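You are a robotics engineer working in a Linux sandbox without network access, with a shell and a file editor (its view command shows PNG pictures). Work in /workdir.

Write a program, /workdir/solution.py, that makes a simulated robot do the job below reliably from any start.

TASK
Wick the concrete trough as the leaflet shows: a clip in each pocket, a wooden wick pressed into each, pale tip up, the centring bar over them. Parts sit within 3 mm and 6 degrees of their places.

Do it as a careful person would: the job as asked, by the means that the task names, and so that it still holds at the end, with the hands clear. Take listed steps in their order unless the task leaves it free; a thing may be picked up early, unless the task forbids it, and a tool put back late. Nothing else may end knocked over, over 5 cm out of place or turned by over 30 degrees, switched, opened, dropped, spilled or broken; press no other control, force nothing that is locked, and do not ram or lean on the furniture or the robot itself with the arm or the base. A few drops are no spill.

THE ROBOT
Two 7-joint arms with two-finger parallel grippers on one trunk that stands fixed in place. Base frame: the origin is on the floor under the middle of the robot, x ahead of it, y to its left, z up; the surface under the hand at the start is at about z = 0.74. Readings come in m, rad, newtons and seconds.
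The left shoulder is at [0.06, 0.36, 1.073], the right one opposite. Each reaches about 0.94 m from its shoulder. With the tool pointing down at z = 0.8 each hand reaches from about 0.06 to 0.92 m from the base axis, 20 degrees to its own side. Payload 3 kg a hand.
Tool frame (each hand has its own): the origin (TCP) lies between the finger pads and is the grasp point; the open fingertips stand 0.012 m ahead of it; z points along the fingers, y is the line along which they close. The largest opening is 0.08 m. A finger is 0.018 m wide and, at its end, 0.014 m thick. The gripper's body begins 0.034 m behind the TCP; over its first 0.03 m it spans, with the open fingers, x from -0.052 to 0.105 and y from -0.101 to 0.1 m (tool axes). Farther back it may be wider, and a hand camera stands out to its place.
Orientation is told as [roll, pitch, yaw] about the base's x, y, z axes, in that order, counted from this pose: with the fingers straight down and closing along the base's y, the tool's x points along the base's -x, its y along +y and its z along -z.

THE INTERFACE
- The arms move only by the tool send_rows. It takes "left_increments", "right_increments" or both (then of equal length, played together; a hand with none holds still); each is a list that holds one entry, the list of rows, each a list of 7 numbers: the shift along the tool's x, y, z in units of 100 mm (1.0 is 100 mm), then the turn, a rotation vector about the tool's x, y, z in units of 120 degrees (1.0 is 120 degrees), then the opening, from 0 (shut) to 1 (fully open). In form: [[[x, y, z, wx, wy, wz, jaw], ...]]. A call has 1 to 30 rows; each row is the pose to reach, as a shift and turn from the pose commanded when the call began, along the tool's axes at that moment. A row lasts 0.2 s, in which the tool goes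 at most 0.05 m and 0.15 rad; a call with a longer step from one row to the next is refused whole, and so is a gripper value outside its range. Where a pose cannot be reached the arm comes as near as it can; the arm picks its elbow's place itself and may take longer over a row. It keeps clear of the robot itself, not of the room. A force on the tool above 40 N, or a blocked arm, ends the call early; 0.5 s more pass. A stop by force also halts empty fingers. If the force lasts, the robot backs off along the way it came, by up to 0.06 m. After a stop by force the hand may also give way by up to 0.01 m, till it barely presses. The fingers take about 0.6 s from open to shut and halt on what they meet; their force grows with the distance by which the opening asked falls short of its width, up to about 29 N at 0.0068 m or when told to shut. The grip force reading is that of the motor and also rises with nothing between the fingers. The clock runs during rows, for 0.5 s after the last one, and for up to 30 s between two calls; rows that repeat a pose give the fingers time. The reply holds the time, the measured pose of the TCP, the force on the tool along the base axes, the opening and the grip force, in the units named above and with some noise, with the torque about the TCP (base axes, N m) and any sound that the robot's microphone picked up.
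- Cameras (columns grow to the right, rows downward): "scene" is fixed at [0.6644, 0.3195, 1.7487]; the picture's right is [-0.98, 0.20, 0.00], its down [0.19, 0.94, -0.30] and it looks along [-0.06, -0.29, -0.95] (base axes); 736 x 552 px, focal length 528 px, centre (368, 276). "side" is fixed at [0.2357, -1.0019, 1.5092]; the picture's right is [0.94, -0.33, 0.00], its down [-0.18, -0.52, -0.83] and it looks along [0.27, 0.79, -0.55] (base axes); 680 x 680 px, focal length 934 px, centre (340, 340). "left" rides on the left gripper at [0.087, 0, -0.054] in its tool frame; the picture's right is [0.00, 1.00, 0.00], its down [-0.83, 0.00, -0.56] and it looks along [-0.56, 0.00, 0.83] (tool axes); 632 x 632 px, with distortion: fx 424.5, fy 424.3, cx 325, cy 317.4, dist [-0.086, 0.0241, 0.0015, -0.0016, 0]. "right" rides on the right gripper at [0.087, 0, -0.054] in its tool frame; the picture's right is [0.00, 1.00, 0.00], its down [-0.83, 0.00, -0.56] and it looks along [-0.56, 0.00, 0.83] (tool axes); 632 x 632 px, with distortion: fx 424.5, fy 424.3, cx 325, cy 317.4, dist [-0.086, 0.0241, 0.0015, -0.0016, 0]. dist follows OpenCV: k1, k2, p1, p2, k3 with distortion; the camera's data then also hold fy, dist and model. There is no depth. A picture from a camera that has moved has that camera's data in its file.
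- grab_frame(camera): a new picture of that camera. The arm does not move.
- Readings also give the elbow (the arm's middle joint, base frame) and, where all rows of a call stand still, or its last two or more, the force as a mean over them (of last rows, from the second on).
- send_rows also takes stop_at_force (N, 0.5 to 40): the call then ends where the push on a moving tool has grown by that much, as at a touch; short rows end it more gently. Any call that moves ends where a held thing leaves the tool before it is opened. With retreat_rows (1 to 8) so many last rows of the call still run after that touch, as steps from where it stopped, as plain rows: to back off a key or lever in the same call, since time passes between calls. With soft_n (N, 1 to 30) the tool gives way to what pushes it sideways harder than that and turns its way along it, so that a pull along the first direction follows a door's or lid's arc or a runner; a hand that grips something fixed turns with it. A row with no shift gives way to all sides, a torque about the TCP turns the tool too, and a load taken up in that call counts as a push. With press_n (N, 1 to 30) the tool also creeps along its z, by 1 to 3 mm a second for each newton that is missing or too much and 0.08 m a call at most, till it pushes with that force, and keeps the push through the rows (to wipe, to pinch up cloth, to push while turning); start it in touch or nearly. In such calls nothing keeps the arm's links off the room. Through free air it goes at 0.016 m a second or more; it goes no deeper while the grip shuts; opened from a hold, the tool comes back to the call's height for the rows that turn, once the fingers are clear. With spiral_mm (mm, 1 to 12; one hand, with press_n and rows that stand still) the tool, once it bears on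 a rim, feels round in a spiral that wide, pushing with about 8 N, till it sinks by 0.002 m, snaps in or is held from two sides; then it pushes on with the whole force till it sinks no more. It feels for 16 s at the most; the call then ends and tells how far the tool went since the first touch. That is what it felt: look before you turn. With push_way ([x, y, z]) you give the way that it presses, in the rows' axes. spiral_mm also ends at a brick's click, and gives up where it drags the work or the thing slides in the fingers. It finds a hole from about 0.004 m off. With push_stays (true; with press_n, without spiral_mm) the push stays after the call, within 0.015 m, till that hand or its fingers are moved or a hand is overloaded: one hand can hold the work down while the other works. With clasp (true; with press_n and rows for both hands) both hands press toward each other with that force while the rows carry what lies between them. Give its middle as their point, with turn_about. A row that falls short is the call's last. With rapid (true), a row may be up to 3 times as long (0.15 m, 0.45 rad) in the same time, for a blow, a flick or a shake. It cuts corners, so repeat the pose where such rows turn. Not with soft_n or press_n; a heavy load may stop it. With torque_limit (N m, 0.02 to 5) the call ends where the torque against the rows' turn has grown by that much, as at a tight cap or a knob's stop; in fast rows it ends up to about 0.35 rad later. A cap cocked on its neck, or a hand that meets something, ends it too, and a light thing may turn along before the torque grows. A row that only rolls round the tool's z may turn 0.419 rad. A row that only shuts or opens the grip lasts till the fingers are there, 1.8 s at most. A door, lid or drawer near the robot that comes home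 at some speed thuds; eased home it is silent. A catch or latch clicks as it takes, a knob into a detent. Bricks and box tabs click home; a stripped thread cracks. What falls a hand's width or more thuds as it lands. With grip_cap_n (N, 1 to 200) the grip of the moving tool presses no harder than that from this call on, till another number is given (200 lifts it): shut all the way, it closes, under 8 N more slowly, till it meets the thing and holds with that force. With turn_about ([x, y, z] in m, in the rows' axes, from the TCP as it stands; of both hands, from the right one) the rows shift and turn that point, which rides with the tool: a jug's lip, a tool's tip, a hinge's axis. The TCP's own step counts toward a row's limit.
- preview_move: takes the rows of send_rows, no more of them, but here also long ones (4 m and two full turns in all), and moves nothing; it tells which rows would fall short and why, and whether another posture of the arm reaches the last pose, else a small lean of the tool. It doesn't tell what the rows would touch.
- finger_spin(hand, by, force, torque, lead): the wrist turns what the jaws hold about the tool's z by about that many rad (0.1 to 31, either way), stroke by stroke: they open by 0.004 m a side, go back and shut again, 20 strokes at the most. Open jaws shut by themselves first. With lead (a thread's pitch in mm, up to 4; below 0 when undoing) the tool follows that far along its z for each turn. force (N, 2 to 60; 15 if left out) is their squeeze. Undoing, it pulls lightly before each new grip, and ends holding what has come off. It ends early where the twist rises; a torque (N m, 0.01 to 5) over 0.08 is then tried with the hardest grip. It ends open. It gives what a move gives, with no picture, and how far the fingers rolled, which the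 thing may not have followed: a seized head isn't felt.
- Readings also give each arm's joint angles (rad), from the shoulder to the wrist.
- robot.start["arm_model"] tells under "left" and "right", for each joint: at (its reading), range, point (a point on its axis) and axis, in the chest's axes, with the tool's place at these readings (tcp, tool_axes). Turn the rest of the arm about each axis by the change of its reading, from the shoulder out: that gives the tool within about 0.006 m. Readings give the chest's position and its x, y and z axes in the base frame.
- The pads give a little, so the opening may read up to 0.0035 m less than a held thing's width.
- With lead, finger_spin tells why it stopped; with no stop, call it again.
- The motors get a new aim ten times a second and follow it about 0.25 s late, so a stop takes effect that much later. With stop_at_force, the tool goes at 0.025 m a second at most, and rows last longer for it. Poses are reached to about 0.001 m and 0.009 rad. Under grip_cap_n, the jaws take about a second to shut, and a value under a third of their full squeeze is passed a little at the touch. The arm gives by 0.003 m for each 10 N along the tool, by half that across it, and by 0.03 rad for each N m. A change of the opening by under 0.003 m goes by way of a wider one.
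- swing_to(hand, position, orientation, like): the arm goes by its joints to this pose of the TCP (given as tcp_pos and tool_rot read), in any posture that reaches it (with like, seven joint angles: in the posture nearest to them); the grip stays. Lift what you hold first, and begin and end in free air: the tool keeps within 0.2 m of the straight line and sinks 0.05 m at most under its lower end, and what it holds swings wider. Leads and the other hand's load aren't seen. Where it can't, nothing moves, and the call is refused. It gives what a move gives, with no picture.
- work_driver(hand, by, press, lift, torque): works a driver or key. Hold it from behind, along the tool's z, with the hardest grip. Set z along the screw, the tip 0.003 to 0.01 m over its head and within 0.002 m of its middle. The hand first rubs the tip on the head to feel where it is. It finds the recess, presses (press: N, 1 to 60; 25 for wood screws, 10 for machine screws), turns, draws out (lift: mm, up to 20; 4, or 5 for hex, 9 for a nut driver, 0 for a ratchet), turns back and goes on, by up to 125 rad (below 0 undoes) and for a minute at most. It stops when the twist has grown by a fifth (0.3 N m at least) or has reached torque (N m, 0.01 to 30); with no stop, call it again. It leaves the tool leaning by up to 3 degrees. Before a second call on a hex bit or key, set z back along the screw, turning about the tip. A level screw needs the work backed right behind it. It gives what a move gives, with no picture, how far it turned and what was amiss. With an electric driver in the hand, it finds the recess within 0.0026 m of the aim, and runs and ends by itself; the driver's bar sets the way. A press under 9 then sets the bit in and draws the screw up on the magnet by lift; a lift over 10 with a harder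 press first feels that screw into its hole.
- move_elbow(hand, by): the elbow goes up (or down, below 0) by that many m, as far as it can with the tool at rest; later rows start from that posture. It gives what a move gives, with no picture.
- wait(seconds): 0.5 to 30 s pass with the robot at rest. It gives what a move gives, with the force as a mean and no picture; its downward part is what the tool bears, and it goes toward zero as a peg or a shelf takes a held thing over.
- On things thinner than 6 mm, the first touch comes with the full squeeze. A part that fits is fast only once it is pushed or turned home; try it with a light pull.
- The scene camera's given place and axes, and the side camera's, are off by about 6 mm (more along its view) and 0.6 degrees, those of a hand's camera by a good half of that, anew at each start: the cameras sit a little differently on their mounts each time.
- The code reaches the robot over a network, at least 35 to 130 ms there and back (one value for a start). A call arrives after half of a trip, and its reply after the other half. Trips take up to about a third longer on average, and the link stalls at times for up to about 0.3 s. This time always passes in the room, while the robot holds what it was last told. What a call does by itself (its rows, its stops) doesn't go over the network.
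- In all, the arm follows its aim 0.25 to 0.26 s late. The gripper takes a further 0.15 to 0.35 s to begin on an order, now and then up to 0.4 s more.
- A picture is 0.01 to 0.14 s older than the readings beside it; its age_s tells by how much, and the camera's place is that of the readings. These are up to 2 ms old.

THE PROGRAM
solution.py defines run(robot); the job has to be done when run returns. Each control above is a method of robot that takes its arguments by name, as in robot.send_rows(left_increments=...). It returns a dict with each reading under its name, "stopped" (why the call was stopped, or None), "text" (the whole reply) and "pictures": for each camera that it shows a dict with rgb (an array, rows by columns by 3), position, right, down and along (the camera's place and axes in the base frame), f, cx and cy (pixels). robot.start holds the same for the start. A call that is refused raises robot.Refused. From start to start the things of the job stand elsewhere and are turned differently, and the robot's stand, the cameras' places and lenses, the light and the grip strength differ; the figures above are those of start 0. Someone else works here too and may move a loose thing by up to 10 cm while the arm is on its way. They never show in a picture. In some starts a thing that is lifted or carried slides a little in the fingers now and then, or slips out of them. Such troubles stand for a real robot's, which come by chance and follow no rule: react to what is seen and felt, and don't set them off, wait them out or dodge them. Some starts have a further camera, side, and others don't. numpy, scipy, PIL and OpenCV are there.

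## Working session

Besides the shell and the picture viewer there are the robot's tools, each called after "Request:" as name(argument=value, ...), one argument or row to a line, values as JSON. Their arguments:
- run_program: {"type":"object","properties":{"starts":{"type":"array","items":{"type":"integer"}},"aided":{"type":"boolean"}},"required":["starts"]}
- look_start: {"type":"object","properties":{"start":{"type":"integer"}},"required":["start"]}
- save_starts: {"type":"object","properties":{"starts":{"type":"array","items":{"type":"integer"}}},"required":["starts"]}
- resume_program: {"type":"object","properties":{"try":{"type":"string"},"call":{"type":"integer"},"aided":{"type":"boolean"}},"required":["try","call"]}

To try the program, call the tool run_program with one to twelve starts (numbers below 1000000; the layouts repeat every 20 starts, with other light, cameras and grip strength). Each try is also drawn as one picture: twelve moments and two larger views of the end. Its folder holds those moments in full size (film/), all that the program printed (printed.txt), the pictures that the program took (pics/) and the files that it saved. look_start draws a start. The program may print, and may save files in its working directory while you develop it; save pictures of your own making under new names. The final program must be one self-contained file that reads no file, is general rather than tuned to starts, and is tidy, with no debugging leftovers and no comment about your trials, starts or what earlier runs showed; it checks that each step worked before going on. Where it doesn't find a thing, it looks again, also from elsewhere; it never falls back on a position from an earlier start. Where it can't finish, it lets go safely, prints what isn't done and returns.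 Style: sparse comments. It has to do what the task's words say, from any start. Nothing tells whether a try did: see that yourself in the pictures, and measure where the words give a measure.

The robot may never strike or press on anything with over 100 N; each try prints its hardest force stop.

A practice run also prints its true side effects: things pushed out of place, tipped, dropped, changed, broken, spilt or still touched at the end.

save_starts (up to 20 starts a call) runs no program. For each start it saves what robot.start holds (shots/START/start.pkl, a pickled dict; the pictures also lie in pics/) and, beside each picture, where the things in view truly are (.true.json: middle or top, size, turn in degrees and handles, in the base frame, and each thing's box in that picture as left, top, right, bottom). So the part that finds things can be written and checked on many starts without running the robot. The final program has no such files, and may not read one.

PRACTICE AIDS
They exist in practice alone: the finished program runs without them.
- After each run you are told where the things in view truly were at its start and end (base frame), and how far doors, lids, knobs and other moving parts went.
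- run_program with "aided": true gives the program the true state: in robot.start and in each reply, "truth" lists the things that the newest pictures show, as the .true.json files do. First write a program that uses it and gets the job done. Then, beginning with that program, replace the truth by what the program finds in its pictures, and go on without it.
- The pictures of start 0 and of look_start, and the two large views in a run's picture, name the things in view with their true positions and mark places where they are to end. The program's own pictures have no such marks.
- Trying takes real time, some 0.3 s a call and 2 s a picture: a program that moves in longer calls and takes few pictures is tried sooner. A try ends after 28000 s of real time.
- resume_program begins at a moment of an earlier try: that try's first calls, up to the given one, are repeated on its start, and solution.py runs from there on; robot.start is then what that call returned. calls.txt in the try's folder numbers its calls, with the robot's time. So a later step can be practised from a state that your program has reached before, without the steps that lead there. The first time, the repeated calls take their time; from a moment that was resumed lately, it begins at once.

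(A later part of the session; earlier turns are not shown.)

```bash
    def take(self, shape, plan, locate):
        """Grip a part; locate(view, guess) gives its place in a new picture."""
        arm, grasp, place, _ = plan
        tool = pick_pose(place, grasp)
        self.attempt = arm, tool
        up = unit(UP - tool[2, 1] * tool[:3, 1])
        self.go(arm, self.bench.raised(arm, shifted(tool, 0.03 * up)), grasp.opening)
        for height, step in ((0.03 if shape is WICK else 0.02, 0.005), (0, 0.003)):
            place = locate(self.look(arm), place)
            tool = pick_pose(place, grasp)
            arm.ease_to(shifted(tool, height * up), step=step)
        if grasp.skims:
            arm.feel(shifted(tool, -8 * MM * up), TOUCH, 0.5 * MM)
        in_hand = shifted(inv(grasp.hold), (inv(arm.tool) @ tool)[:3, 3] * (1, 0, 1))
        arm.set_jaws(0, grip_cap_n=grasp.squeeze)
        if abs(arm.width - grasp.width) > min(3 * MM, grasp.width / 2):
            arm.set_jaws(grasp.opening)
            raise Setback(f'the {shape.name} was not gripped')
        arm.load, arm.grasp, arm.in_hand = shape, grasp, nearest_way(in_hand, TOOL_DOWN)
        self.astray, self.trail, self.attempt = False, [apply(place, shape.middle)], None

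    def lift(self, arm):
        arm.ease_to(shifted(arm.aim, 0.025 * UP), PRESS)

    # putting parts down

    def deliver(self, arm):
        shape, held = arm.load, [arm.grasp._replace(hold=inv(arm.in_hand))]
        plan = self.planner.to_seat(shape, [arm.held], held)
        if plan:
            return self.insert(arm, plan.goal)
        plan = self.planner.aside(shape, arm.held, held)
        if not plan:
            raise Setback(f'there is no place for the {shape.name}')
        tool = plan.goal @ plan.grasp.hold
        self.attempt = arm, tool
        self.go(arm, self.bench.raised(arm, tool))
        self.look(arm)
        arm.ease_to(shifted(tool, 0.005 * UP))
        arm.feel(shifted(tool, -0.003 * UP), TOUCH, MM)
        self.astray, self.trail = True, [apply(plan.goal, shape.middle)]
        arm.let_go()
        self.lift(arm)

    def insert(self, arm, goal):
        bench, shape, fitting = self.bench, arm.load, FITTING[arm.load]
        k = min(bench.missing(shape), key=lambda k: distance(bench.target(shape, k), goal))
        above = (fitting.depth + 8) * MM * UP

        def home(offset=(0, 0)):
            return nearest_way(bench.target(shape, k), goal) @ pose(np.array([*offset, 0]) * MM) @ inv(arm.in_hand)

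        def sight():
            view = self.look(arm)
            if shape is BAR:
                self.measure_sides(view)
            else:
                self.measure(TROUGH, [view])
            self.measure_load(arm, view)

        self.attempt = arm, home()
        if shape is BAR:
            self.measure(TROUGH, [self.look_at(arm, self.middle_of(TROUGH), 0.2, [arm.yaw(home())])])
        self.go(arm, bench.raised(arm, home()))
        sight()
        arm.ease_to(shifted(home(), above))
        for offset in fitting.offsets:
            sight()
            tool = home(offset)
            arm.play([shifted(tool, above)])
            arm.feel(shifted(tool, -4 * MM * UP), TOUCH, 1.2 * MM)
            if (arm.tool - tool)[2, 3] < fitting.entered * MM and self.press_home(arm, tool, k):
                return
            arm.ease_to(shifted(tool, above), PRESS)
        arm.grasp = arm.grasp._replace(works=False)
        raise Setback(f'the {shape.name} does not go in')

    def press_home(self, arm, tool, k):
        """Press an entered part down and leave it there. A wick stays in any case, since its clip now grips it."""
        shape = arm.load
        if shape is WICK:
            arm.feel(shifted(tool, -6 * MM * UP), PRESS, 0.8 * MM)
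        elif (arm.tool - tool)[2, 3] > 2 * MM:
            arm.feel_round()
            if (arm.tool - tool)[2, 3] > 2 * MM:
                return False
        self.bench.fitted[shape, k] = seat(shape, k)
        self.checked, self.attempt = False, None
        arm.let_go()
        self.lift(arm)
        return True

    def reseat(self, shape, k):
        """Grip a part that sits askew, straighten it and press it home."""
        bench, at = self.bench, self.bench.fitted[shape, k]
        self.reseated.append((shape, k))
        plan = self.planner.to_seat(shape, [bench.places[TROUGH] @ at], WORKING_GRASPS[shape], [k])
        if plan:
            arm = plan.arm
            self.take(shape, plan, lambda view, _: self.measure(TROUGH, [view]) @ at if shape is WICK else plan.place)
            del bench.fitted[shape, k]
            tool = nearest_way(bench.places[TROUGH] @ seat(shape, k), arm.held) @ inv(arm.in_hand)
            arm.feel(shifted(tool, max((arm.tool - tool)[2, 3], MM) * UP), PRESS, 0.5 * MM)
            self.press_home(arm, tool, k)

    def inspect(self):
        """Measure what stands in the trough; a part that shows from no side counts as lost."""
        bench, unseen = self.bench, list(self.bench.fitted)
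        for again in (False, True):
            views = self.look_around(apply(bench.places[TROUGH], (0, 0, 0.04)), 0.2, again)
            trough = self.measure(TROUGH, views)
            for shape, k in list(unseen):
                place = trough @ bench.fitted[shape, k]
                found = place if shape is CLIP and (WICK, k) in bench.fitted else \
                    find_standing(shape, place, views, bench.cover(shape, place))
                if found is not None:
                    unseen.remove((shape, k))
                    bench.fitted[shape, k] = seat(shape, k) if shape is CLIP else inv(trough) @ found
            if not unseen:
                break
        self.checked = True
        for part in unseen:
            del bench.fitted[part]
            self.astray, self.trail, self.checked = True, [self.middle_of(TROUGH)], part[0] is not WICK

    # the course of the job

    def step(self):
        """Do what is due next; tell whether there was anything."""
        bench = self.bench
        loaded = [arm for arm in self.arms if arm.load]
        wanted = [shape for shape in (CLIP, WICK, BAR) if bench.missing(shape)]
        askew = [part for part in bench.misfits(2.2 * MM, 3.5) if self.reseated.count(part) < 3]
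        if not self.surveyed:
            self.survey()
        elif bench.moved:
            self.seek(next(iter(bench.moved)))
        elif loaded:
            self.deliver(loaded[0])
        elif not self.checked:
            self.inspect()
        elif askew:
            self.reseat(*askew[-1])
        elif wanted and bench.missing(BAR):
            self.fetch(wanted[0])
        else:
            return False
        return True

    def work(self):
        setbacks = 0
        for _ in range(MOST_STEPS):
            self.attempt = None
            try:
                if setbacks >= MOST_SETBACKS or not self.step():
                    return
            except (Setback, self.robot.Refused) as setback:
                print(f'Setback: {setback}.')
                setbacks += 1
                if isinstance(setback, Slip):
                    hand = max(self.arms, key=lambda arm: distance(arm.tool, arm.rest)).tool[:3, 3]
                    self.astray, self.trail = True, [self.middle_of(TROUGH), *np.linspace(hand, self.trail[0], 4)]
                    self.checked = not self.bench.fitted
                elif self.attempt:
                    self.planner.failed.append(self.attempt)

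    def withdraw(self):
        """Set down what is still held and take both hands clear."""
        for arm in sorted(self.arms, key=lambda arm: -distance(arm.tool, arm.rest)):
            for _ in range(3):
                try:
                    if arm.load:
                        arm.grasp = arm.grasp._replace(works=False)
                        self.deliver(arm)
                    self.go(arm, arm.rest)
                    break
                except (Setback, self.robot.Refused):
                    self.bench.moved.clear()

    def report(self):
        bench = self.bench
        undone = [f'{len(bench.missing(shape))} x {shape.name} not in place' for shape in (CLIP, WICK, BAR)
                  if bench.missing(shape)] + [f'a {shape.name} sits askew' for shape, _ in bench.misfits(3 * MM, 6)]
        if not self.checked:
            undone.append('the last part is not checked')
        print('Not done: ' + ', '.join(undone) + '.' if undone else 'The trough is wicked.')


def run(robot):
    job = Job(robot)
    job.work()
    job.withdraw()
    job.report()
E
python - <<'E'
from sub import *
sub('src/e_arm.py',"    def feel(self",'''    def let_go(self):
        self.load = None
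        self.set_jaws(min(self.width + RELEASE, OPEN))

    def feel(self''')
sub('src/e_arm.py',"spiral_mm=4","spiral_mm=3")
cut('src/e_arm.py',"    def set_jaws","    def let_go",'''    def set_jaws(self, opening, **options):
        self.opening = opening
        for _ in range(3):
            before = self.width
            self.play([self.aim] * 3, **options)
            if abs(self.width - (opening or before)) < (1.5 if opening else 0.5) * MM:
                break

''')
sub('src/b_shapes.py',"BLOCK = Shape(","TROUGH_SIDES = Shape('trough', GREY, TROUGH.solid, [ring(100, y, RIM, 30, 0) for y in (37.1, 45.87)])\nBLOCK = Shape(")
sub('src/c_view.py',"    return (hits / np.maximum(total, least * np.bincount(shape.edges[:, 3] > 0.5))).min()","    every = np.bincount(shape.edges[:, 3] > 0.5)\n    return (hits / np.maximum(total, least * np.maximum(every, 1)))[every > 0].min()")
f='dbg.py'
cut(f,"    def m_meas","    _play =",'''    def m_meas(job, before, shape, views):
        if before is None: return job.bench.places[shape]
        say('  meas', shape.name, six(inv(before) @ job.bench.places[shape]), 'sup %.2f' % support(shape, job.bench.places[shape], views, job.bench.cover(shape, before)))
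    for n in [n for n in vars(Job) if n not in ('__init__', 'go', 'look', 'look_at', 'look_around', 'middle_of', 'lift', 'work', 'nearest_arm', 'measure', 'measure_sides', 'measure_load', 'step') and callable(vars(Job)[n])]: wrap_method(Job, n)
    wrap_method(Job, 'measure_load', m_load); wrap_method(Job, 'measure', m_meas)
    def spy(owner, name, after):
        f = owner[name] if isinstance(owner, dict) else getattr(owner, name)
        def g(*a, **k):
            t = time.process_time(); r = f(*a, **k); after(r, time.process_time() - t, *a); return r
        owner.__setitem__(name, g) if isinstance(owner, dict) else setattr(owner, name, g)
    def vs_truth(shape, p):
        t = [np.r_[(np.array(t['centre']) - apply(p, shape.middle)) / MM, t['tilt']] for t in S['truth'] or [] if t['name'].endswith(shape.name)]
        return min(t, key=lambda x: norm(x[:3])) if t else ''
    def found(tag, shape, r, dt, views, cover):
        if r is None: return say('  ' + tag, shape.name, 'None')
        say('  ' + tag, shape.name, apply(r, shape.middle) / MM, 'tilt %.0f like %.2f sup %.2f %.0fs' % (lean(r) / DEG, likeness(shape, r, views, cover), support(shape, r, views, cover), dt), vs_truth(shape, r))
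    G = globals()
    spy(G, 'find_standing', lambda r, dt, sh, p, v, c: say('  seen', sh.name, *(['None'] if r is None else [six(inv(p) @ r), 'sup %.2f like %.2f' % (support(sh, r, v, c), likeness(sh, r, v, c))])))
    spy(G, 'find_clip', lambda r, dt, v, p, c: found('found', CLIP, r, dt, v, c))
    spy(G, 'find_fallen', lambda r, dt, sh, v, ce, sp, c, kn: found('found', sh, r, dt, v, c))
    spy(Planner, 'transfer', lambda r, dt, *a: a[-1] is False or say('  plan %.0fs' % dt, *(['None'] if r is None else [r.arm.side, 'w%.0f/%.0f' % (r.grasp.width / MM, r.grasp.opening / MM), r.grasp.hold[:3, 3] / MM, 'lean %.0f>%.0f tilt %.0f' % (tool_lean(r.place @ r.grasp.hold) / DEG, tool_lean(r.goal @ r.grasp.hold) / DEG, lean(r.goal) / DEG), r.goal[:3, 3] / MM, 'works' * r.grasp.works])))
''')
sub(f,"                elif 'time_s' in r:","                elif name == 'preview_move':\n                    if 'short' in r['text'] or s.n < 60: say('#%d preview' % s.n, r['text'][:200].replace('\\n', ' | '))\n                elif 'time_s' in r:")
sub(f,"places={k.name: v for k, v in S['job'].bench.places.items()})","places={k.name: v for k, v in S['job'].bench.places.items()}, fitted={(k[0].name, k[1]): v for k, v in S['job'].bench.fitted.items()}, stock=set(S['job'].bench.stock), stores=(S['job'].bench.stores.frames, S['job'].bench.stores.halves), loose=[(k.name, p) for k, p in S['job'].bench.loose])")
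E
cat src/*.py dbg.py > solution.py && python -c "import solution" && python -m pyflakes solution.py 2>&1 | head
```

```text
runs/004_start0/calls.txt
{'stopped': None, 'text': 'left hand would fall short: row 2 (row 2: the arm is stretched; short by 0.302 m and 0.0 rad; no clear posture reaches the last pose from here)', 'left hand would fall short': 'row 2 (row 2: the arm is stretched; short by 0.302 m and
{'stopped': None, 'text': 'left hand would fall short: row 2 (row 2: joint 2, 7 at its end (1 is at the shoulder); short by 0.001 m and 0.332 rad; another posture of the arm reaches the last pose)', 'left hand would fall short': 'row 2 (row 2: joint 2, 7 at it
{'stopped': None, 'text': 'every row is in reach', 'every row is in reach': '', 'truth': [{'name': 'concrete trough', 'centre': [0.652, 0.044, 0.763], 'size': [0.22, 0.092, 0.046], 'yaw': 83.0, 'tilt': 0, 'foot_top_z': [0.74, 0.786]}, {'name': 'wick clip', 'ce
python3.13: No module named pyflakes
```

Request:
run_program(
  starts=[9,14],
  aided=true,
)

```text
start 9: the program ran to its end; ended at 545 s after 293 calls; force stops 0; side effects: none; picture: runs/014_start9/film.png
truly, at the start (base frame, m): concrete trough middle [0.576, 0.112, 0.763], turned -141.0 degrees; wick clip middle [0.608, 0.328, 0.751], turned 35.0 degrees; wick clip middle [0.52, 0.316, 0.751], turned 176.0 degrees; wick clip middle [0.665, 0.26, 0.751], turned 70.0 degrees; centring bar middle [0.392, -0.133, 0.748], turned -103.0 degrees; wooden wick middle [0.578, -0.047, 0.781], turned -82.0 degrees; wooden wick middle [0.585, -0.096, 0.781], turned -82.0 degrees; wooden wick middle [0.592, -0.146, 0.781], turned -82.0 degrees; wick block middle [0.586, -0.096, 0.753], turned -82.0 degrees; sealed wax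 carton middle [0.888, -0.35, 0.81], turned -96.0 degrees; leaflet middle [0.861, 0.08, 0.873], turned -96.0 degrees
truly, at the end (base frame, m): concrete trough middle [0.572, 0.114, 0.763], turned -143.0 degrees; wick clip middle [0.622, 0.151, 0.758], turned 37.0 degrees; wick clip middle [0.571, 0.114, 0.758], turned 37.0 degrees; wick clip middle [0.522, 0.076, 0.758], turned 37.0 degrees; centring bar middle [0.573, 0.114, 0.785], turned -143.0 degrees; wooden wick middle [0.522, 0.076, 0.786], turned -143.0 degrees; wooden wick middle [0.571, 0.114, 0.786], turned -143.0 degrees; wooden wick middle [0.622, 0.151, 0.786], turned -143.0 degrees
Setback: the clip is not where it was.
Setback: the centring bar slipped out of the fingers.
Setback: the right arm did not get there.
Setback: the centring bar is not where it was.
The trough is wicked.
cpu 99 s, robot 545 s, 94 pictures

start 14: the program ran to its end; ended at 484 s after 287 calls; force stops 0; side effects: none; picture: runs/014_start14/film.png
truly, at the start (base frame, m): concrete trough middle [0.527, 0.124, 0.763], turned 8.0 degrees; wick clip middle [0.616, -0.009, 0.751], turned 17.0 degrees; wick clip middle [0.576, 0.31, 0.751], turned -53.0 degrees; wick clip middle [0.431, 0.408, 0.751], turned -94.0 degrees; centring bar middle [0.394, -0.163, 0.748], turned 95.0 degrees; wooden wick middle [0.57, -0.225, 0.781], turned -57.0 degrees; wooden wick middle [0.597, -0.267, 0.781], turned -57.0 degrees; wooden wick middle [0.624, -0.309, 0.781], turned -57.0 degrees; wick block middle [0.598, -0.267, 0.753], turned -57.0 degrees; leaflet middle [0.845, 0.03, 0.873], turned -86.0 degrees; sealed wax carton middle [0.888, -0.5, 0.81], turned -96.0 degrees
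truly, at the end (base frame, m): concrete trough middle [0.526, 0.124, 0.763], turned 8.0 degrees; wick clip middle [0.464, 0.116, 0.758], turned 8.0 degrees; wick clip middle [0.587, 0.132, 0.758], turned 8.0 degrees; wick clip middle [0.526, 0.124, 0.758], turned 8.0 degrees; centring bar middle [0.525, 0.124, 0.785], turned 8.0 degrees; wooden wick middle [0.587, 0.132, 0.786], turned -172.0 degrees; wooden wick middle [0.526, 0.124, 0.786], turned -172.0 degrees; wooden wick middle [0.464, 0.116, 0.786], turned -172.0 degrees
Setback: the clip is not where it was.
Setback: the clip is not where it was.
The trough is wicked.
cpu 46 s, robot 484 s, 85 pictures
```

```bash
cd /workdir && wc -l src/*.py dbg.py && ls runs | tail -5 && cat src/a_geometry.py src/b_shapes.py
```

```text
  210 src/a_geometry.py
   75 src/b_shapes.py
  194 src/c_view.py
  209 src/d_find.py
  150 src/e_arm.py
  156 src/f_bench.py
  138 src/g_grasp.py
  461 src/h_job.py
   83 dbg.py
 1676 total
013_start15
013_start2
013_start4
014_start14
014_start9
"""Wick the concrete trough: a clip in each pocket, a wick pressed into each clip, the centring bar on top.

Parts are found by colour and measured by fitting their edges in the hand cameras, whose mounts are first
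calibrated on the trough. Poses are 4 x 4 matrices in metres; shapes are written in millimetres.
"""
from collections import namedtuple
from itertools import product

import cv2
import numpy as np
from scipy import ndimage
from scipy.optimize import least_squares
from scipy.spatial.transform import Rotation

MM = 1e-3
DEG = np.pi / 180
TABLE = 0.74
UP = np.array([0.0, 0.0, 1.0])
SIDES = (-1, 1)
WORK_AREA = (0.2, 1.1, -0.75, 0.75)


class Setback(Exception):
    """A step did not work and may be tried again."""


class Slip(Setback):
    """The fingers have lost their load."""


# ---------------------------------------------------------------- geometry

def pose(position=(0, 0, 0), turn=(0, 0, 0)):
    out = np.eye(4)
    out[:3, :3] = turn if np.ndim(turn) == 2 else cv2.Rodrigues(np.array(turn, float))[0]
    out[:3, 3] = position
    return out


def inv(a):
    return pose(-a[:3, :3].T @ a[:3, 3], a[:3, :3].T)


def apply(a, points):
    return np.asarray(points) @ a[:3, :3].T + a[:3, 3]


def shifted(a, by):
    return pose(a[:3, 3] + by, a[:3, :3])


def rotvec(a):
    return Rotation.from_matrix(a[:3, :3]).as_rotvec()


def norm(v):
    return np.linalg.norm(v, axis=-1)


def unit(v):
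    return v / (norm(v)[..., None] + 1e-12)


def distance(a, b):
    return norm(a[:3, 3] - b[:3, 3])


def heading(v):
    return np.arctan2(v[1], v[0])


def lean(a):
    return np.arccos(np.clip(a[2, 2], -1, 1))


def wrap(angle, middle=0.0):
    return (angle - middle + np.pi) % (2 * np.pi) - np.pi + middle


def on_table(x, y, yaw=0.0):
    return pose((x, y, TABLE), (0, 0, yaw))


def levelled(a):
    return on_table(a[0, 3], a[1, 3], heading(a[:3, 0]))


HALF_TURN = pose(turn=(0, 0, np.pi))
TOOL_DOWN = pose(turn=(0, np.pi, 0))
CAMERA = pose((0.0868, 0, -0.0536), (0, -0.5963, 0)) @ pose(turn=(0, 0, np.pi / 2))


def either_way(place):
    return [place, place @ HALF_TURN]


def nearest_way(place, like):
    return place if place[:3, 0] @ like[:3, 0] > 0 else place @ HALF_TURN


def tool_pose(position, yaw=0.0, tilt=(0, 0, 0)):
    return pose(position, tilt) @ pose(turn=(0, 0, yaw)) @ TOOL_DOWN


def yaw_and_tilt(tool):
    back = -tool[:3, 2]
    tilt = unit(np.cross(UP, back)) * np.arccos(np.clip(back[2], -1, 1))
    return heading(-(pose(turn=-tilt) @ tool)[:3, 0]), tilt


class Boxes:
    """A solid made of oriented boxes."""

    def __init__(self, frames=(), halves=()):
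        self.frames = np.reshape(frames, (-1, 4, 4))
        self.halves = np.reshape(halves, (-1, 3))

    def __add__(self, other):
        return Boxes(np.concatenate([self.frames, other.frames]), np.concatenate([self.halves, other.halves]))

    def at(self, place):
        return Boxes(place @ self.frames, self.halves)

    def grown(self, by):
        return Boxes(self.frames, self.halves + by)

    def corners(self):
        signs = np.array(list(product(SIDES, repeat=3)))
        return [apply(frame, signs * half) for frame, half in zip(self.frames, self.halves)]

    def lowest(self):
        return (self.frames[:, 2, 3] - (np.abs(self.frames[:, 2, :3]) * self.halves).sum(1)).min()

    def local(self, points):
        return (np.reshape(points, (1, -1, 3)) - self.frames[:, None, :3, 3]) @ self.frames[:, :3, :3]

    def contain(self, points):
        return (np.abs(self.local(points)) < self.halves[:, None]).all(2).any(0)

    def hide(self, points, eye):
        start = self.local(eye)
        way = self.local(points) - start + 1e-12
        a, b = (-self.halves[:, None] - start) / way, (self.halves[:, None] - start) / way
        enter, leave = np.minimum(a, b).max(2), np.maximum(a, b).min(2)
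        return ((enter < leave) & (enter < 1) & (enter > 0)).any(0)

    def gap(self, other):
        """Least separation from another solid by the separating axis test; below 0 they overlap."""
        n, m = len(self.halves), len(other.halves)
        if not n or not m:
            return np.inf
        a = np.broadcast_to(self.frames[:, None, :3, :3].swapaxes(2, 3), (n, m, 3, 3))
        b = np.broadcast_to(other.frames[None, :, :3, :3].swapaxes(2, 3), (n, m, 3, 3))
        crossed = np.cross(a[:, :, :, None], b[:, :, None]).reshape(n, m, 9, 3)
        axes = np.concatenate([a, b, unit(crossed + 1e-7 * UP)], 2)
        between = other.frames[None, :, :3, 3] - self.frames[:, None, :3, 3]
        apart = np.abs((axes * between[:, :, None]).sum(3))
        apart -= (np.abs(axes @ a.swapaxes(2, 3)) * self.halves[:, None, None]).sum(3)
        apart -= (np.abs(axes @ b.swapaxes(2, 3)) * other.halves[None, :, None]).sum(3)
        return apart.max(2).min()


def span(extent):
    return sorted(extent) if np.ndim(extent) else (-extent, extent)


def box(x, y, z):
    """Each extent is a (from, to) pair or a half width."""
    ends = np.array([span(x), span(y), span(z)]) * MM
    return Boxes(pose(ends.mean(1)), (ends[:, 1] - ends[:, 0]) / 2)


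def union(solids):
    return sum(solids, Boxes())


def line(a, b, count, inset=0.0, shade=0):
    """Edge samples: a point, a direction and the brighter side (1 right, -1 left, 0 either)."""
    a, b = np.array(a) * MM, np.array(b) * MM
    way = unit(b - a)
    points = np.linspace(a + way * inset * MM, b - way * inset * MM, 2 * count + 1)[1::2]
    return np.hstack([points, np.tile([*way, shade], (count, 1))])


def ring(x, y, z, along, across, inset=0.0, inside=0):
    x, y, shades = span(x), span(y), (inside, -inside)
    return np.vstack([line((x[0], v, z), (x[1], v, z), along, inset, -shade) for v, shade in zip(y, shades)]
                     + [line((u, y[0], z), (u, y[1], z), across, inset, shade) for u, shade in zip(x, shades)])


def posts(x, y, z, count):
    return np.vstack([line((u, v, z[0]), (u, v, z[1]), count) for u in span(x) for v in span(y)])


def fingers(opening):
    half = opening / 2 / MM
    return union(box(8.8, (s * half, s * (half + 13.4)), (-6, 11.5))
                 + box(10, (s * (half + 6), s * (half + 20)), (-15, -6))
                 + box(10.5, (s * (half + 10), s * (half + 26)), (-36, -15)) for s in SIDES)


HAND_BODY = (box(21, 103, (-125, -34)) + box((-53, -20), 18, (-83, -45)) + box(45, 45, (-290, -92))
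             + box(30, (0, 95), (-155, -110)) + box((20, 85), 7, (-100, -68))
             + box(15, 14, (-28, 0)).at(CAMERA))


def hand_solid(tool, opening):
    return (HAND_BODY + fingers(opening)).at(tool)


# ---------------------------------------------------------------- the parts

UNSEEN, MAT, GREY, WOOD, BROWN = range(5)


class Shape:
    """A part's solid and edges. The origin is the middle of its foot, with x along it and z up."""

    def __init__(self, name, colour, solid, edges, patch=None):
        self.name, self.colour, self.solid, self.edges = name, colour, solid, np.vstack(edges)
        self.patch = patch
        corners = np.vstack(solid.corners())
        self.middle = (corners.max(0) + corners.min(0)) / 2


PITCH, BLOCK_PITCH = 62, 50
RIM, FLOOR, POCKET_FLOOR = 46, 12.85, 7.3
CLIP_BASE, CLIP_TOP = 5, 22
WICK_PALE, WICK_TOP = 59, 66
BAR_UNDER, BAR_TOP = 9, 17
SLOT_FLOOR, BLOCK_TOP = 8, 26
PLACES = (-1, 0, 1)

TROUGH = Shape(
    'trough', GREY,
    box(107, 43, (0, FLOOR)) + union(box(103, (s * 37.1, s * 45.9), (0, RIM))
                                     + box((s * 101.1, s * 109.9), 40, (0, RIM)) for s in SIDES),
    [ring(109.87, 45.87, RIM, 30, 12, 10), ring(101.15, 37.1, RIM, 30, 12, 6)]
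    + [ring((k * PITCH - 13.64, k * PITCH + 13.64), 9.62, FLOOR, 5, 4, 1) for k in PLACES],
    patch=box(110, 46, (RIM, RIM)))
TROUGH_SIDES = Shape('trough', GREY, TROUGH.solid, [ring(100, y, RIM, 30, 0) for y in (37.1, 45.87)])
BLOCK = Shape(
    'wick block', WOOD, box(80, 30, (0, BLOCK_TOP)),
    [ring(80, 30, BLOCK_TOP, 30, 14), ring(80, 30, 0, 10, 4)],
    patch=box(80, 30, (BLOCK_TOP, BLOCK_TOP)))
BAR = Shape(
    'centring bar', WOOD,
    box(120.8, 14, (BAR_UNDER, BAR_TOP)) + union(box((s * 111, s * 120.8), 14, (0, 10)) for s in SIDES),
    [ring(120.8, 14, BAR_TOP, 60, 8), ring(120.8, 14, BAR_UNDER, 20, 0, 11), ring(120.8, 14, 0, 0, 4)]
    + [ring((k * PITCH - 12, k * PITCH + 12), 1.8, BAR_TOP, 10, 4, 0.8, -1) for k in PLACES],
    patch=box(121, 14, (BAR_TOP, BAR_TOP)))
WICK = Shape(
    'wick', BROWN, box(9.5, 0.8, (0, WICK_TOP)),
    [posts(9.5, 0.8, (0, WICK_TOP), 22)] + [ring(9.5, 0.8, z, 8, 2, 0.7) for z in (0, WICK_PALE, WICK_TOP)])
CLIP = Shape(
    'clip', GREY, box(13, 9, (0, CLIP_BASE)) + box(12, 2.8, (CLIP_BASE - 1, CLIP_TOP)),
    [ring(12.8, 8.8, 0.3, 8, 6, 1), ring(12.9, 8.9, CLIP_BASE - 0.3, 12, 9, 1), posts(12.7, 8.7, (1, 4), 2),
     ring(12, 2.7, CLIP_BASE, 6, 0), ring(12, 3.6, CLIP_TOP, 12, 0)]
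    + [line((x, s * 2.7, CLIP_BASE), (x, s * 3.6, CLIP_TOP), 7) for x in (-12, 12) for s in SIDES])
HELD_CLIP = Shape(
    'clip', GREY, box(1, 1, (1, 2)),
    [line((-12.8, -7, 0.3), (-12.8, 7, 0.3), 10), line((-11.3, -0.6, 19.9), (-11.3, 0.6, 19.9), 3, 0, -1)]
    + [edge for s in SIDES for edge in (
        line((-12, s * 9, 1.2), (-12, s * 9, 3.8), 4), line((-12, s * 2.6, 5), (-12, s * 3.67, 22), 10, 1, s),
        line((-12, s * 0.9, 17.8), (-12, s * 2.72, 22), 5, 0.8), line((12, s * 1.8, 19.9), (12, s * 2.72, 22), 4, 0.3),
        line((-5, s * 0.9, 17.8), (10, s * 0.9, 17.8), 8, 0, -s))])
LEAFLET = Shape(
    'leaflet', GREY,
    box(210, (0, 10), (-3, 302)).at(pose((0, -0.095, 0.003), (-29.2 * DEG, 0, 0))) + box(210, (-45, 97), (0, 85))
    + box(210, (10, 85), (0, 185)),
    [line((-210, -95, 3), (210, -95, 3), 50), line((-210, 52, 266), (210, 52, 266), 20)]
    + [line((x, -95, 3), (x, 52, 266), 30) for x in (-210, 210)],
    patch=box(210, (-96, -46), (0, 0)))
SEAT_HEIGHT = {CLIP: POCKET_FLOOR, WICK: POCKET_FLOOR + CLIP_BASE, BAR: RIM - BAR_UNDER}


def seat(shape, k):
    """Where a part belongs in the trough's frame."""
    return pose((k * PITCH * MM, 0, SEAT_HEIGHT[shape] * MM))


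def block_seat(block, k):
    return block @ pose((k * BLOCK_PITCH * MM, 0, SLOT_FLOOR * MM))
```

```bash
cd /workdir && cat src/c_view.py src/d_find.py
```

```text
# ---------------------------------------------------------------- pictures

class View:
    """One picture with its camera. Hand cameras share their arm's calibrated mount."""

    def __init__(self, picture, arm=None):
        self.rgb = np.asarray(picture['rgb'], np.float32)
        axes = np.column_stack([picture['right'], picture['down'], picture['along']])
        self.given = pose(picture['position'], Rotation.from_matrix(axes).as_matrix())
        self.focal = np.array([picture['f'], picture.get('fy', picture['f'])])
        self.centre = np.array([picture['cx'], picture['cy']])
        self.lens = np.array(picture.get('dist', np.zeros(5)), float)
        self.size = np.array(self.rgb.shape[1::-1])
        self.arm = arm
        self.tool = self.given @ inv(CAMERA)
        self.fingers = fingers(arm.width).at(self.tool) if arm else Boxes()
        self.load = arm.load.solid.at(self.tool @ arm.in_hand).grown(1.5 * MM) if arm and arm.load else Boxes()
        self.tones = cv2.GaussianBlur(self.rgb, (0, 0), 0.7) + 12
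        self.grains = {}
        red, green, blue = cv2.split(np.log(cv2.GaussianBlur(self.rgb, (0, 0), 0.9) + 4))
        tint = np.dstack([red - green, red - blue])
        self.mat_tint = arm.mat_tint if arm else None
        if self.mat_tint is None:
            greenish = (green - red > 0.12) & (2 * green - red - blue > 0.25)
            self.mat_tint = np.median(tint[greenish], 0) if greenish.any() else np.array([-0.25, -0.1])
        redness, warmth = cv2.split((tint - self.mat_tint).astype(np.float32))
        rust, mat = redness - 0.35 * warmth, redness < 0.11
        brown = (rust > np.median(rust[~mat]) + 0.085) & (redness > 0.48)
        self.colour = np.select([mat, brown, warmth > 0.45], [MAT, BROWN, WOOD], GREY)

    @property
    def camera(self):
        return self.given @ self.arm.mount if self.arm else self.given

    def project(self, points, camera=None):
        local = apply(inv(self.camera if camera is None else camera), points)
        depth = np.maximum(local[..., 2], 1e-3)
        x, y = np.clip(local[..., 0] / depth, -9, 9), np.clip(local[..., 1] / depth, -9, 9)
        k1, k2, p1, p2 = self.lens[:4]
        r = np.minimum(x * x + y * y, 2)
        radial = 1 + r * (k1 + r * k2)
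        bent = np.stack([x * radial + 2 * p1 * x * y + p2 * (r + 2 * x * x),
                         y * radial + 2 * p2 * x * y + p1 * (r + 2 * y * y)], -1)
        return bent * self.focal + self.centre

    def to_plane(self, pixels, z):
        bent = (np.reshape(pixels, (-1, 1, 2)) - self.centre) / self.focal
        flat = cv2.undistortPoints(bent, np.eye(3), self.lens)[:, 0]
        rays = np.column_stack([flat, np.ones(len(flat))]) @ self.camera[:3, :3].T
        return self.camera[:3, 3] + rays * (z - self.camera[2, 3]) / np.minimum(rays[:, 2:], -1e-3)

    def frames(self, pixels, border=4):
        return ((pixels > border) & (pixels < self.size - 1 - border)).all(-1)

    def sees(self, points, cover=Boxes()):
        hidden = (self.fingers + self.load + cover).hide(points, self.camera[:3, 3])
        return self.frames(self.project(points)) & ~hidden

    def colours(self, cover=Boxes()):
        return np.where(self.outline((self.fingers + self.load).grown(4 * MM) + cover), UNSEEN, self.colour)

    def value_at(self, image, points):
        pixels = self.project(points)
        index = np.clip(np.rint(pixels), 0, self.size - 1).astype(int)
        return image[index[..., 1], index[..., 0]] * self.frames(pixels, 0)

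    def colour_at(self, points, cover=Boxes()):
        return self.value_at(self.colours(cover), points)

    def scale_at(self, point):
        return self.focal[0] / max(apply(inv(self.camera), point)[2], 0.05)

    def grain(self, blur):
        """Edge strength and direction at each pixel, as a vector at twice the angle of the edge's normal."""
        if blur not in self.grains:
            down, right = np.gradient(np.log(self.tones), axis=(0, 1))
            field = np.dstack([(right ** 2 - down ** 2).sum(2), (2 * right * down).sum(2)])
            self.grains[blur] = cv2.GaussianBlur(field / (norm(field)[..., None] + 0.006), (0, 0), max(blur, 0.5))
        return self.grains[blur]

    def outline(self, solid):
        mask = np.zeros(self.colour.shape, np.uint8)
        for corners in solid.corners():
            points = np.linspace(corners[:, None], corners[None], 5).reshape(-1, 3)
            points = points[apply(inv(self.camera), points)[:, 2] > 0.02]
            if len(points):
                cv2.fillConvexPoly(mask, cv2.convexHull(np.rint(self.project(points)).astype(np.int32)), 1)
        return mask > 0

    def trace(self, edges, place):
        """Pixels and picture normals of edge samples."""
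        pixels = self.project(apply(place, edges[:, :3]))
        along = unit(self.project(apply(place, edges[:, :3] + edges[:, 3:6] * 1e-4)) - pixels)
        return pixels, along[:, ::-1] * (-1, 1)

    def nearest_edges(self, edges, place, reach):
        """Offsets along the normals to the best edge within reach, and whether there is one."""
        pixels, normals = self.trace(edges, place)
        steps = np.arange(-reach - 1, reach + 1.1, 0.5)
        profile = sample(self.tones, pixels[:, None] + steps[:, None] * normals[:, None], cv2.INTER_CUBIC)
        change = (profile[:, 2:] - profile[:, :-2]) / profile.mean((1, 2), keepdims=True)
        slope = norm(change) * (change.sum(2) * edges[:, 6:] >= 0)
        before, here, after = slope[:, :-2], slope[:, 1:-1], slope[:, 2:]
        steps = steps[2:-2]
        peaks = (here >= before) & (here > after) & (here > 0.04)
        merit = peaks * np.sqrt(np.minimum(here, 0.3)) * np.exp(-0.7 * (steps / reach) ** 2)
        best = np.arange(len(pixels)), merit.argmax(1)
        bend = np.minimum(before[best] - 2 * here[best] + after[best], -1e-6)
        return steps[best[1]] + np.clip(0.25 * (before[best] - after[best]) / bend, -0.5, 0.5), merit[best] > 0


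def sample(image, pixels, method=cv2.INTER_LINEAR):
    return cv2.remap(image, pixels.astype(np.float32), None, method, borderMode=cv2.BORDER_REPLICATE)


def nudge(step):
    return pose(step[:3], step[3:])


def slack(x, y, z, roll, pitch, yaw):
    """How far a fit may stray from its guess, in mm and degrees along the part's own axes."""
    return np.array([x * MM, y * MM, z * MM, roll * DEG, pitch * DEG, yaw * DEG])


STANDING = slack(20, 20, 1, 0.1, 0.1, 10)
ANYHOW = slack(20, 20, 20, 20, 20, 20)
MOUNT_SLACK = slack(4, 4, 4, 0.4, 0.4, 0.4)


def visible_edges(shape, place, view, cover):
    solid = shape.solid.grown(-0.25 * MM).at(place) + cover
    return shape.edges[view.sees(apply(place, shape.edges[:, :3]), solid)]


def fit(shape, guess, views, freedom=STANDING, reaches=(12, 8, 5, 3, 2, 2), cover=Boxes(), calibrate=None):
    """Move a shape until its edges lie on the pictures' edges; with calibrate, that arm's mount moves too."""
    place = guess
    spread = np.concatenate([freedom, MOUNT_SLACK]) if calibrate else freedom
    probes = [nudge(step) for step in np.eye(6) * 1e-5]
    for reach in reaches:
        slopes, misses = [np.zeros((0, len(spread)))], [np.zeros(0)]
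        for view in views:
            edges = visible_edges(shape, place, view, cover)
            if not len(edges):
                continue
            pixels, normals = view.trace(edges, place)
            offsets, found = view.nearest_edges(edges, place, reach)
            moved = [view.project(apply(place @ probe, edges[:, :3])) for probe in probes]
            if calibrate:
                moved += [view.project(apply(place, edges[:, :3]), view.camera @ probe) for probe in probes]
            slopes.append((((np.array(moved) - pixels) * normals).sum(2).T / 1e-5)[found])
            misses.append(offsets[found])
        slope, miss = np.vstack(slopes) * spread, np.concatenate(misses)
        strays = [inv(guess) @ place] + ([calibrate.mount] if calibrate else [])
        strayed = np.concatenate([np.r_[stray[:3, 3], rotvec(stray)] for stray in strays]) / spread
        step = np.zeros(len(spread))
        for scale in np.geomspace(reach, max(0.35, reach / 6), 6):
            weighted = slope.T / (1 + ((miss - slope @ step) / scale) ** 2) / max(1, reach / 2) ** 2
            step = np.linalg.solve(weighted @ slope + np.eye(len(step)), weighted @ miss - strayed)
        step *= spread
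        place = place @ nudge(step[:6])
        if calibrate:
            calibrate.mount = calibrate.mount @ nudge(step[6:])
    return place


def support(shape, place, views, cover=Boxes(), within=1.0, least=0.1):
    """The share of visible edges that the pictures show, lengthwise or crosswise, whichever is less."""
    hits, total = np.zeros(2), np.zeros(2)
    for view in views:
        edges = visible_edges(shape, place, view, cover)
        if len(edges):
            offsets, found = view.nearest_edges(edges, place, np.ceil(2 * within))
            hits += np.bincount(edges[:, 3] > 0.5, found & (np.abs(offsets) < within), 2)
            total += np.bincount(edges[:, 3] > 0.5, None, 2)
    every = np.bincount(shape.edges[:, 3] > 0.5)
    return (hits / np.maximum(total, least * np.maximum(every, 1)))[every > 0].min()


def calibrate_mount(arm, shape, views, places):
    """Find the camera's mount that brings the places seen from several sides together; return that place."""
    points = shape.edges[::8, :3]
    seen = [view.project(apply(place, points)) for view, place in zip(views, places)]
    spread = np.r_[STANDING, MOUNT_SLACK]

    def misses(x):
        place, mount = places[0] @ nudge((x * spread)[:6]), nudge((x * spread)[6:])
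        return np.r_[x, np.ravel([v.project(apply(place, points), v.given @ mount) for v in views] - np.array(seen))]

    best = least_squares(misses, np.zeros(12)).x * spread
    arm.mount = nudge(best[6:])
    return fit(shape, places[0] @ nudge(best[:6]), views, reaches=(6, 4, 3, 2, 2), calibrate=arm)


# ---------------------------------------------------------------- finding things

CELL = 0.004


def grid(z, cell=CELL):
    x, y = np.meshgrid(np.arange(*WORK_AREA[:2], cell), np.arange(*WORK_AREA[2:], cell), indexing='ij')
    return np.dstack([x, y, np.full_like(x, z)])


def rough_places(shape, views, cover, count=4):
    """Places where the shape's patch of colour stands out from the mat in a plan made from all views."""
    points = grid(TABLE + shape.patch.frames[0, 2, 3])
    seen = np.array([view.colour_at(points, cover) for view in views])
    bare = (seen == MAT).any(0).astype(np.float32)
    alike = (seen == shape.colour).any(0) * (1 - bare)
    inner_merit = np.where((seen == UNSEEN).all(0), np.float32(0.5), alike)
    half = shape.patch.halves[0, :2]
    size = int(norm(half + 0.016) / CELL)
    offsets = np.moveaxis(np.mgrid[-size:size + 1, -size:size + 1], 0, 2) * CELL
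    yaws = np.arange(-180, 0, 3) * DEG
    merits = []
    for yaw in yaws:
        beyond = (np.abs(offsets @ on_table(0, 0, yaw)[:2, :2]) - half).max(2)
        inside, around = beyond < 0, (beyond > 0.003) & (beyond < 0.016)
        merits.append(cv2.filter2D(inner_merit, -1, inside / inside.sum())
                      + 0.7 * cv2.filter2D(bare, -1, around / around.sum()))
    best, yaw = np.max(merits, 0), yaws[np.argmax(merits, 0)]
    for _ in range(count):
        peak = np.unravel_index(best.argmax(), best.shape)
        yield on_table(*points[peak][:2], yaw[peak]) @ pose(-shape.patch.frames[0, :3, 3] * (1, 1, 0))
        best[norm(points - points[peak]) < 0.05] = 0


def edge_merit(shape, place, view, grain, cover, shifts=np.zeros((1, 3))):
    edges = visible_edges(shape, place, view, cover)
    if not len(edges):
        return np.zeros(len(shifts))
    u, v = view.trace(edges, place)[1].T
    found = sample(grain, view.project(apply(place, edges[:, :3]) + shifts[:, None]))
    return (found[..., 0] @ (u * u - v * v) + found[..., 1] @ (2 * u * v)) / np.sqrt(len(edges) * len(shape.edges))


def likeness(shape, place, views, cover):
    return (np.mean([edge_merit(shape, place, view, view.grain(0.8), cover) for view in views])
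            + 0.3 * support(shape, place, views, cover, 0.7))


def best_fit(shape, guesses, views, freedom, cover=Boxes(), reaches=(4, 3, 2, 2)):
    return max((fit(shape, guess, views, freedom, reaches, cover) for guess in guesses),
               key=lambda place: likeness(shape, place, views, cover))


def lattice(span, step, heights):
    steps = np.arange(-span, span + step / 2, step)
    return np.stack(np.meshgrid(steps, steps, heights, indexing='ij'), -1)


def match(shape, guesses, views, span, step, freedom=STANDING, cover=Boxes(), count=6, heights=(0,)):
    """Slide the guesses about and fit those that lie best on the pictures' edges."""
    shifts = lattice(span, step, heights)
    pixels = [step * view.scale_at(guesses[0][:3, 3]) for view in views]
    grains = [view.grain(0.4 * size) for view, size in zip(views, pixels)]
    merit = np.reshape([sum(edge_merit(shape, guess, view, grain, cover, shifts.reshape(-1, 3))
                            for view, grain in zip(views, grains)) for guess in guesses], (-1, *shifts.shape[:3]))
    peaks = sorted(np.argwhere(merit == ndimage.maximum_filter(merit, 3)), key=lambda index: -merit[tuple(index)])
    likely = [shifted(guesses[index[0]], shifts[tuple(index[1:])]) for index in peaks[:count]]
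    return best_fit(shape, likely, views, freedom, cover, np.geomspace(max(3, *pixels), 2, 4).round())


def turned(place, most, step):
    return [place @ pose(turn=(0, 0, yaw * DEG)) for yaw in np.arange(-most, most + step / 2, step)]


def resting(shape, attitude, point):
    """The shape in that attitude with its middle over a point, lying at the level of the point."""
    middle = apply(attitude, shape.middle)
    return shifted(attitude, point - (middle[0], middle[1], apply(attitude, shape.edges[:, :3])[:, 2].min()))


def find_large(shape, views):
    cover = Boxes()
    for rough in rough_places(shape, views, cover):
        view = max(views, key=lambda v: len(visible_edges(shape, rough, v, cover)) * v.scale_at(rough[:3, 3]) ** 0.3)
        place = match(shape, turned(rough, 6, 1.5), [view], 0.042, 0.003, slack(20, 20, 3, 0.3, 0.3, 10), cover)
        if support(shape, place, [view], cover, 1.5, 0.4) > 0.55:
            return place
    return None


def find_clip(views, points, cover):
    """The likeliest clip about those points, on its foot, its side or its end, or None."""
    lies = [pose(turn=(0, 0, yaw * DEG)) @ pose(turn=np.multiply(tilt, DEG))
            for tilt, sweep in (((0, 0, 0), 180), ((105, 0, 0), 360), ((0, 94, 0), 360)) for yaw in range(0, sweep, 12)]
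    best, least = None, 0.46
    for point in points:
        place = match(CLIP, [resting(CLIP, lie, point) for lie in lies], views, 0.014, 0.002,
                      slack(3, 3, 3, 6, 6, 6), cover, 12)
        tilts = [pose(CLIP.middle, np.multiply(tilt, DEG)) @ pose(-CLIP.middle)
                 for tilt in product((-15, 0, 15), (-12, 0, 12), [0])]
        place = match(CLIP, [place @ tilt for tilt in tilts], views, 0.003, 0.001, slack(2, 2, 2, 3, 3, 3), cover,
                      heights=np.arange(-6, 3, 2) * MM)
        if likeness(CLIP, place, views, cover) > least:
            best, least = place, likeness(CLIP, place, views, cover)
    return best


def busy_points(views, ground, cover, count=5):
    """The points of the ground that have the most edges just above them in all views."""
    points = ground + 0.009 * UP
    seen = np.array([view.sees(points, cover) for view in views])
    busy = [view.value_at(ndimage.gaussian_filter(norm(view.grain(0.8)), 0.005 * view.scale_at(points.mean(0))), points)
            for view in views]
    merit = np.where(seen, busy, 1).min(0) * (seen.sum(0) > 1)
    for _ in range(count):
        best = ground[merit.argmax()]
        yield best
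        merit[norm(ground - best) < 0.025] = 0


def carve(colour, views, centre, span, cover, known):
    """Points in space that have this colour in all views that see them, weighted by their depth inside it."""
    points = (lattice(span, 0.003, np.arange(0, 0.1, 0.003)) + (*centre[:2], TABLE)).reshape(-1, 3)
    masks = [ndimage.binary_dilation(view.colours(known) == colour, iterations=3) for view in views]
    depths = np.array([view.value_at(ndimage.distance_transform_edt(mask), points) for view, mask in zip(views, masks)])
    likely = (depths > 0).sum(0) > 1
    points = points[likely]
    seen = np.array([view.sees(points, cover) & (view.colour_at(points, known) != UNSEEN) for view in views])
    weights = (np.where(seen, depths[:, likely], 99).min(0) * np.maximum(seen.sum(0) - 1, 0)) ** 2
    return points[weights > 0], weights[weights > 0]


def find_fallen(shape, views, centre, span, cover, known):
    """A wick or the bar in any attitude, or None. Known things of its colour are left out."""
    points, weights = carve(shape.colour, views, centre, span, cover, known)
    if len(points) < 30:
        return None
    weights *= norm(points - points[weights.argmax()]) < (0.05 if shape is WICK else 0.23)
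    middle = np.average(points, 0, weights)
    long = np.linalg.eigh(np.cov(points.T, aweights=weights))[1][:, 2]
    yaw, rise = heading(long), np.arcsin(long[2])
    lying = pose(turn=(0, np.pi / 2, 0)) if shape is WICK else np.eye(4)
    step, tilts, rolls = (6 * DEG, 5, range(0, 180, 30)) if shape is WICK else (1.5 * DEG, 2, range(0, 360, 18))
    guesses = [pose(middle, Rotation.from_euler('ZYX', (yaw + i * step, 2 * j * step - rise, roll * DEG)).as_matrix())
               @ lying @ pose(-shape.middle) for roll, j, i in product(rolls, range(-tilts, tilts + 1), (-1, 0, 1))]
    place = match(shape, guesses, views, 0.012, 0.003, ANYHOW, cover, 12, np.arange(-4, 5) * 0.003)
    if shape is WICK:
        ends = [place] + [place @ pose((0, 0, z * MM), (0, np.pi, 0)) for z in (WICK_PALE, WICK_TOP)]
        ends += [place @ pose((0, 0, (WICK_TOP - WICK_PALE) * MM))]
        ends = [end for end in ends if wick_shows(end, views, cover)]
        if not ends:
            return None
        place = best_fit(shape, ends, views, ANYHOW, cover)
    return place if support(shape, place, views, cover) > 0.5 else None


def find_standing(shape, place, views, cover):
    """A part that should stand at about that place, or None."""
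    guesses = [place]
    if shape is WICK:
        guesses = [place @ pose(turn=(roll * DEG, pitch * DEG, 0)) for roll in (-3, 0, 3) for pitch in range(-8, 9, 4)]
    found = best_fit(shape, guesses, views, slack(1, 1, 2, 2, 2, 2), cover)
    shown = support(shape, found, views, cover) > 0.48 and (shape is not WICK or wick_shows(found, views, cover))
    return found if shown else None


def wick_shows(place, views, cover):
    """Whether the pictures are brown where the wick's body should be and pale where its tip should be."""
    facing = [view for view in views if abs(unit((view.camera - place)[:3, 3]) @ place[:3, 1]) > 0.15]

    def share(colour, heights):
        points = apply(place, np.array(list(product((-5, 0, 5), [0], heights))) * MM)
        seen = [found == colour for view in facing for found in view.colour_at(points)[view.sees(points, cover)]]
        return sum(seen) / max(len(seen), 2)

    return share(BROWN, range(4, WICK_PALE - 4, 5)) > 0.6 and share(GREY, [WICK_TOP - 3]) > 0.5


def find_stores(views, cover):
    """Columns over the carton and the candles: no view shows the mat there, and something above looks like wood."""
    cell = 0.015
    ground = grid(TABLE, cell)
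    seen = np.array([view.colour_at(ground, cover) for view in views])
    above = np.array([view.colour_at(ground + 0.087 * UP, cover) for view in views])
    wooden = ndimage.binary_opening(((above == WOOD).sum(0) > 1) & ~(above == MAT).any(0), np.ones((2, 2)))
    taken = ndimage.binary_dilation(wooden, iterations=3) & ~ndimage.binary_opening((seen == MAT).any(0))
    columns = Boxes()
    for part in ndimage.find_objects(ndimage.label(taken, [[0, 1, 0]] * 3)[0]):
        low, high = ground[part].min((0, 1)), ground[part].max((0, 1)) + 0.145 * UP
        columns += Boxes(pose((low + high) / 2), (high - low + cell) / 2)
    return columns


def islands(view, cover):
    """Small things with mat around them, each as its likely shape and the point of the table under it."""
    colours = view.colours(cover)
    labels, count = ndimage.label(ndimage.binary_closing(colours > MAT, iterations=2))
    for number in range(1, count + 1):
        inside = labels == number
        pixels = np.argwhere(inside)[:, ::-1]
        point = view.to_plane(pixels.mean(0), TABLE + 0.007)[0] - 0.007 * UP
        area = len(pixels) / (view.scale_at(point) * MM) ** 2
        within = WORK_AREA[0] < point[0] < WORK_AREA[1] and WORK_AREA[2] < point[1] < WORK_AREA[3]
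        steep = unit(view.camera[:3, 3] - point)[2] > 0.55
        if 120 < area < 2200 and within and steep and view.frames(pixels, 2).all():
            if (colours[ndimage.binary_dilation(inside, iterations=4) & ~inside] == MAT).mean() > 0.5:
                yield WICK if (colours[inside] >= WOOD).mean() > 0.3 else CLIP, point
```

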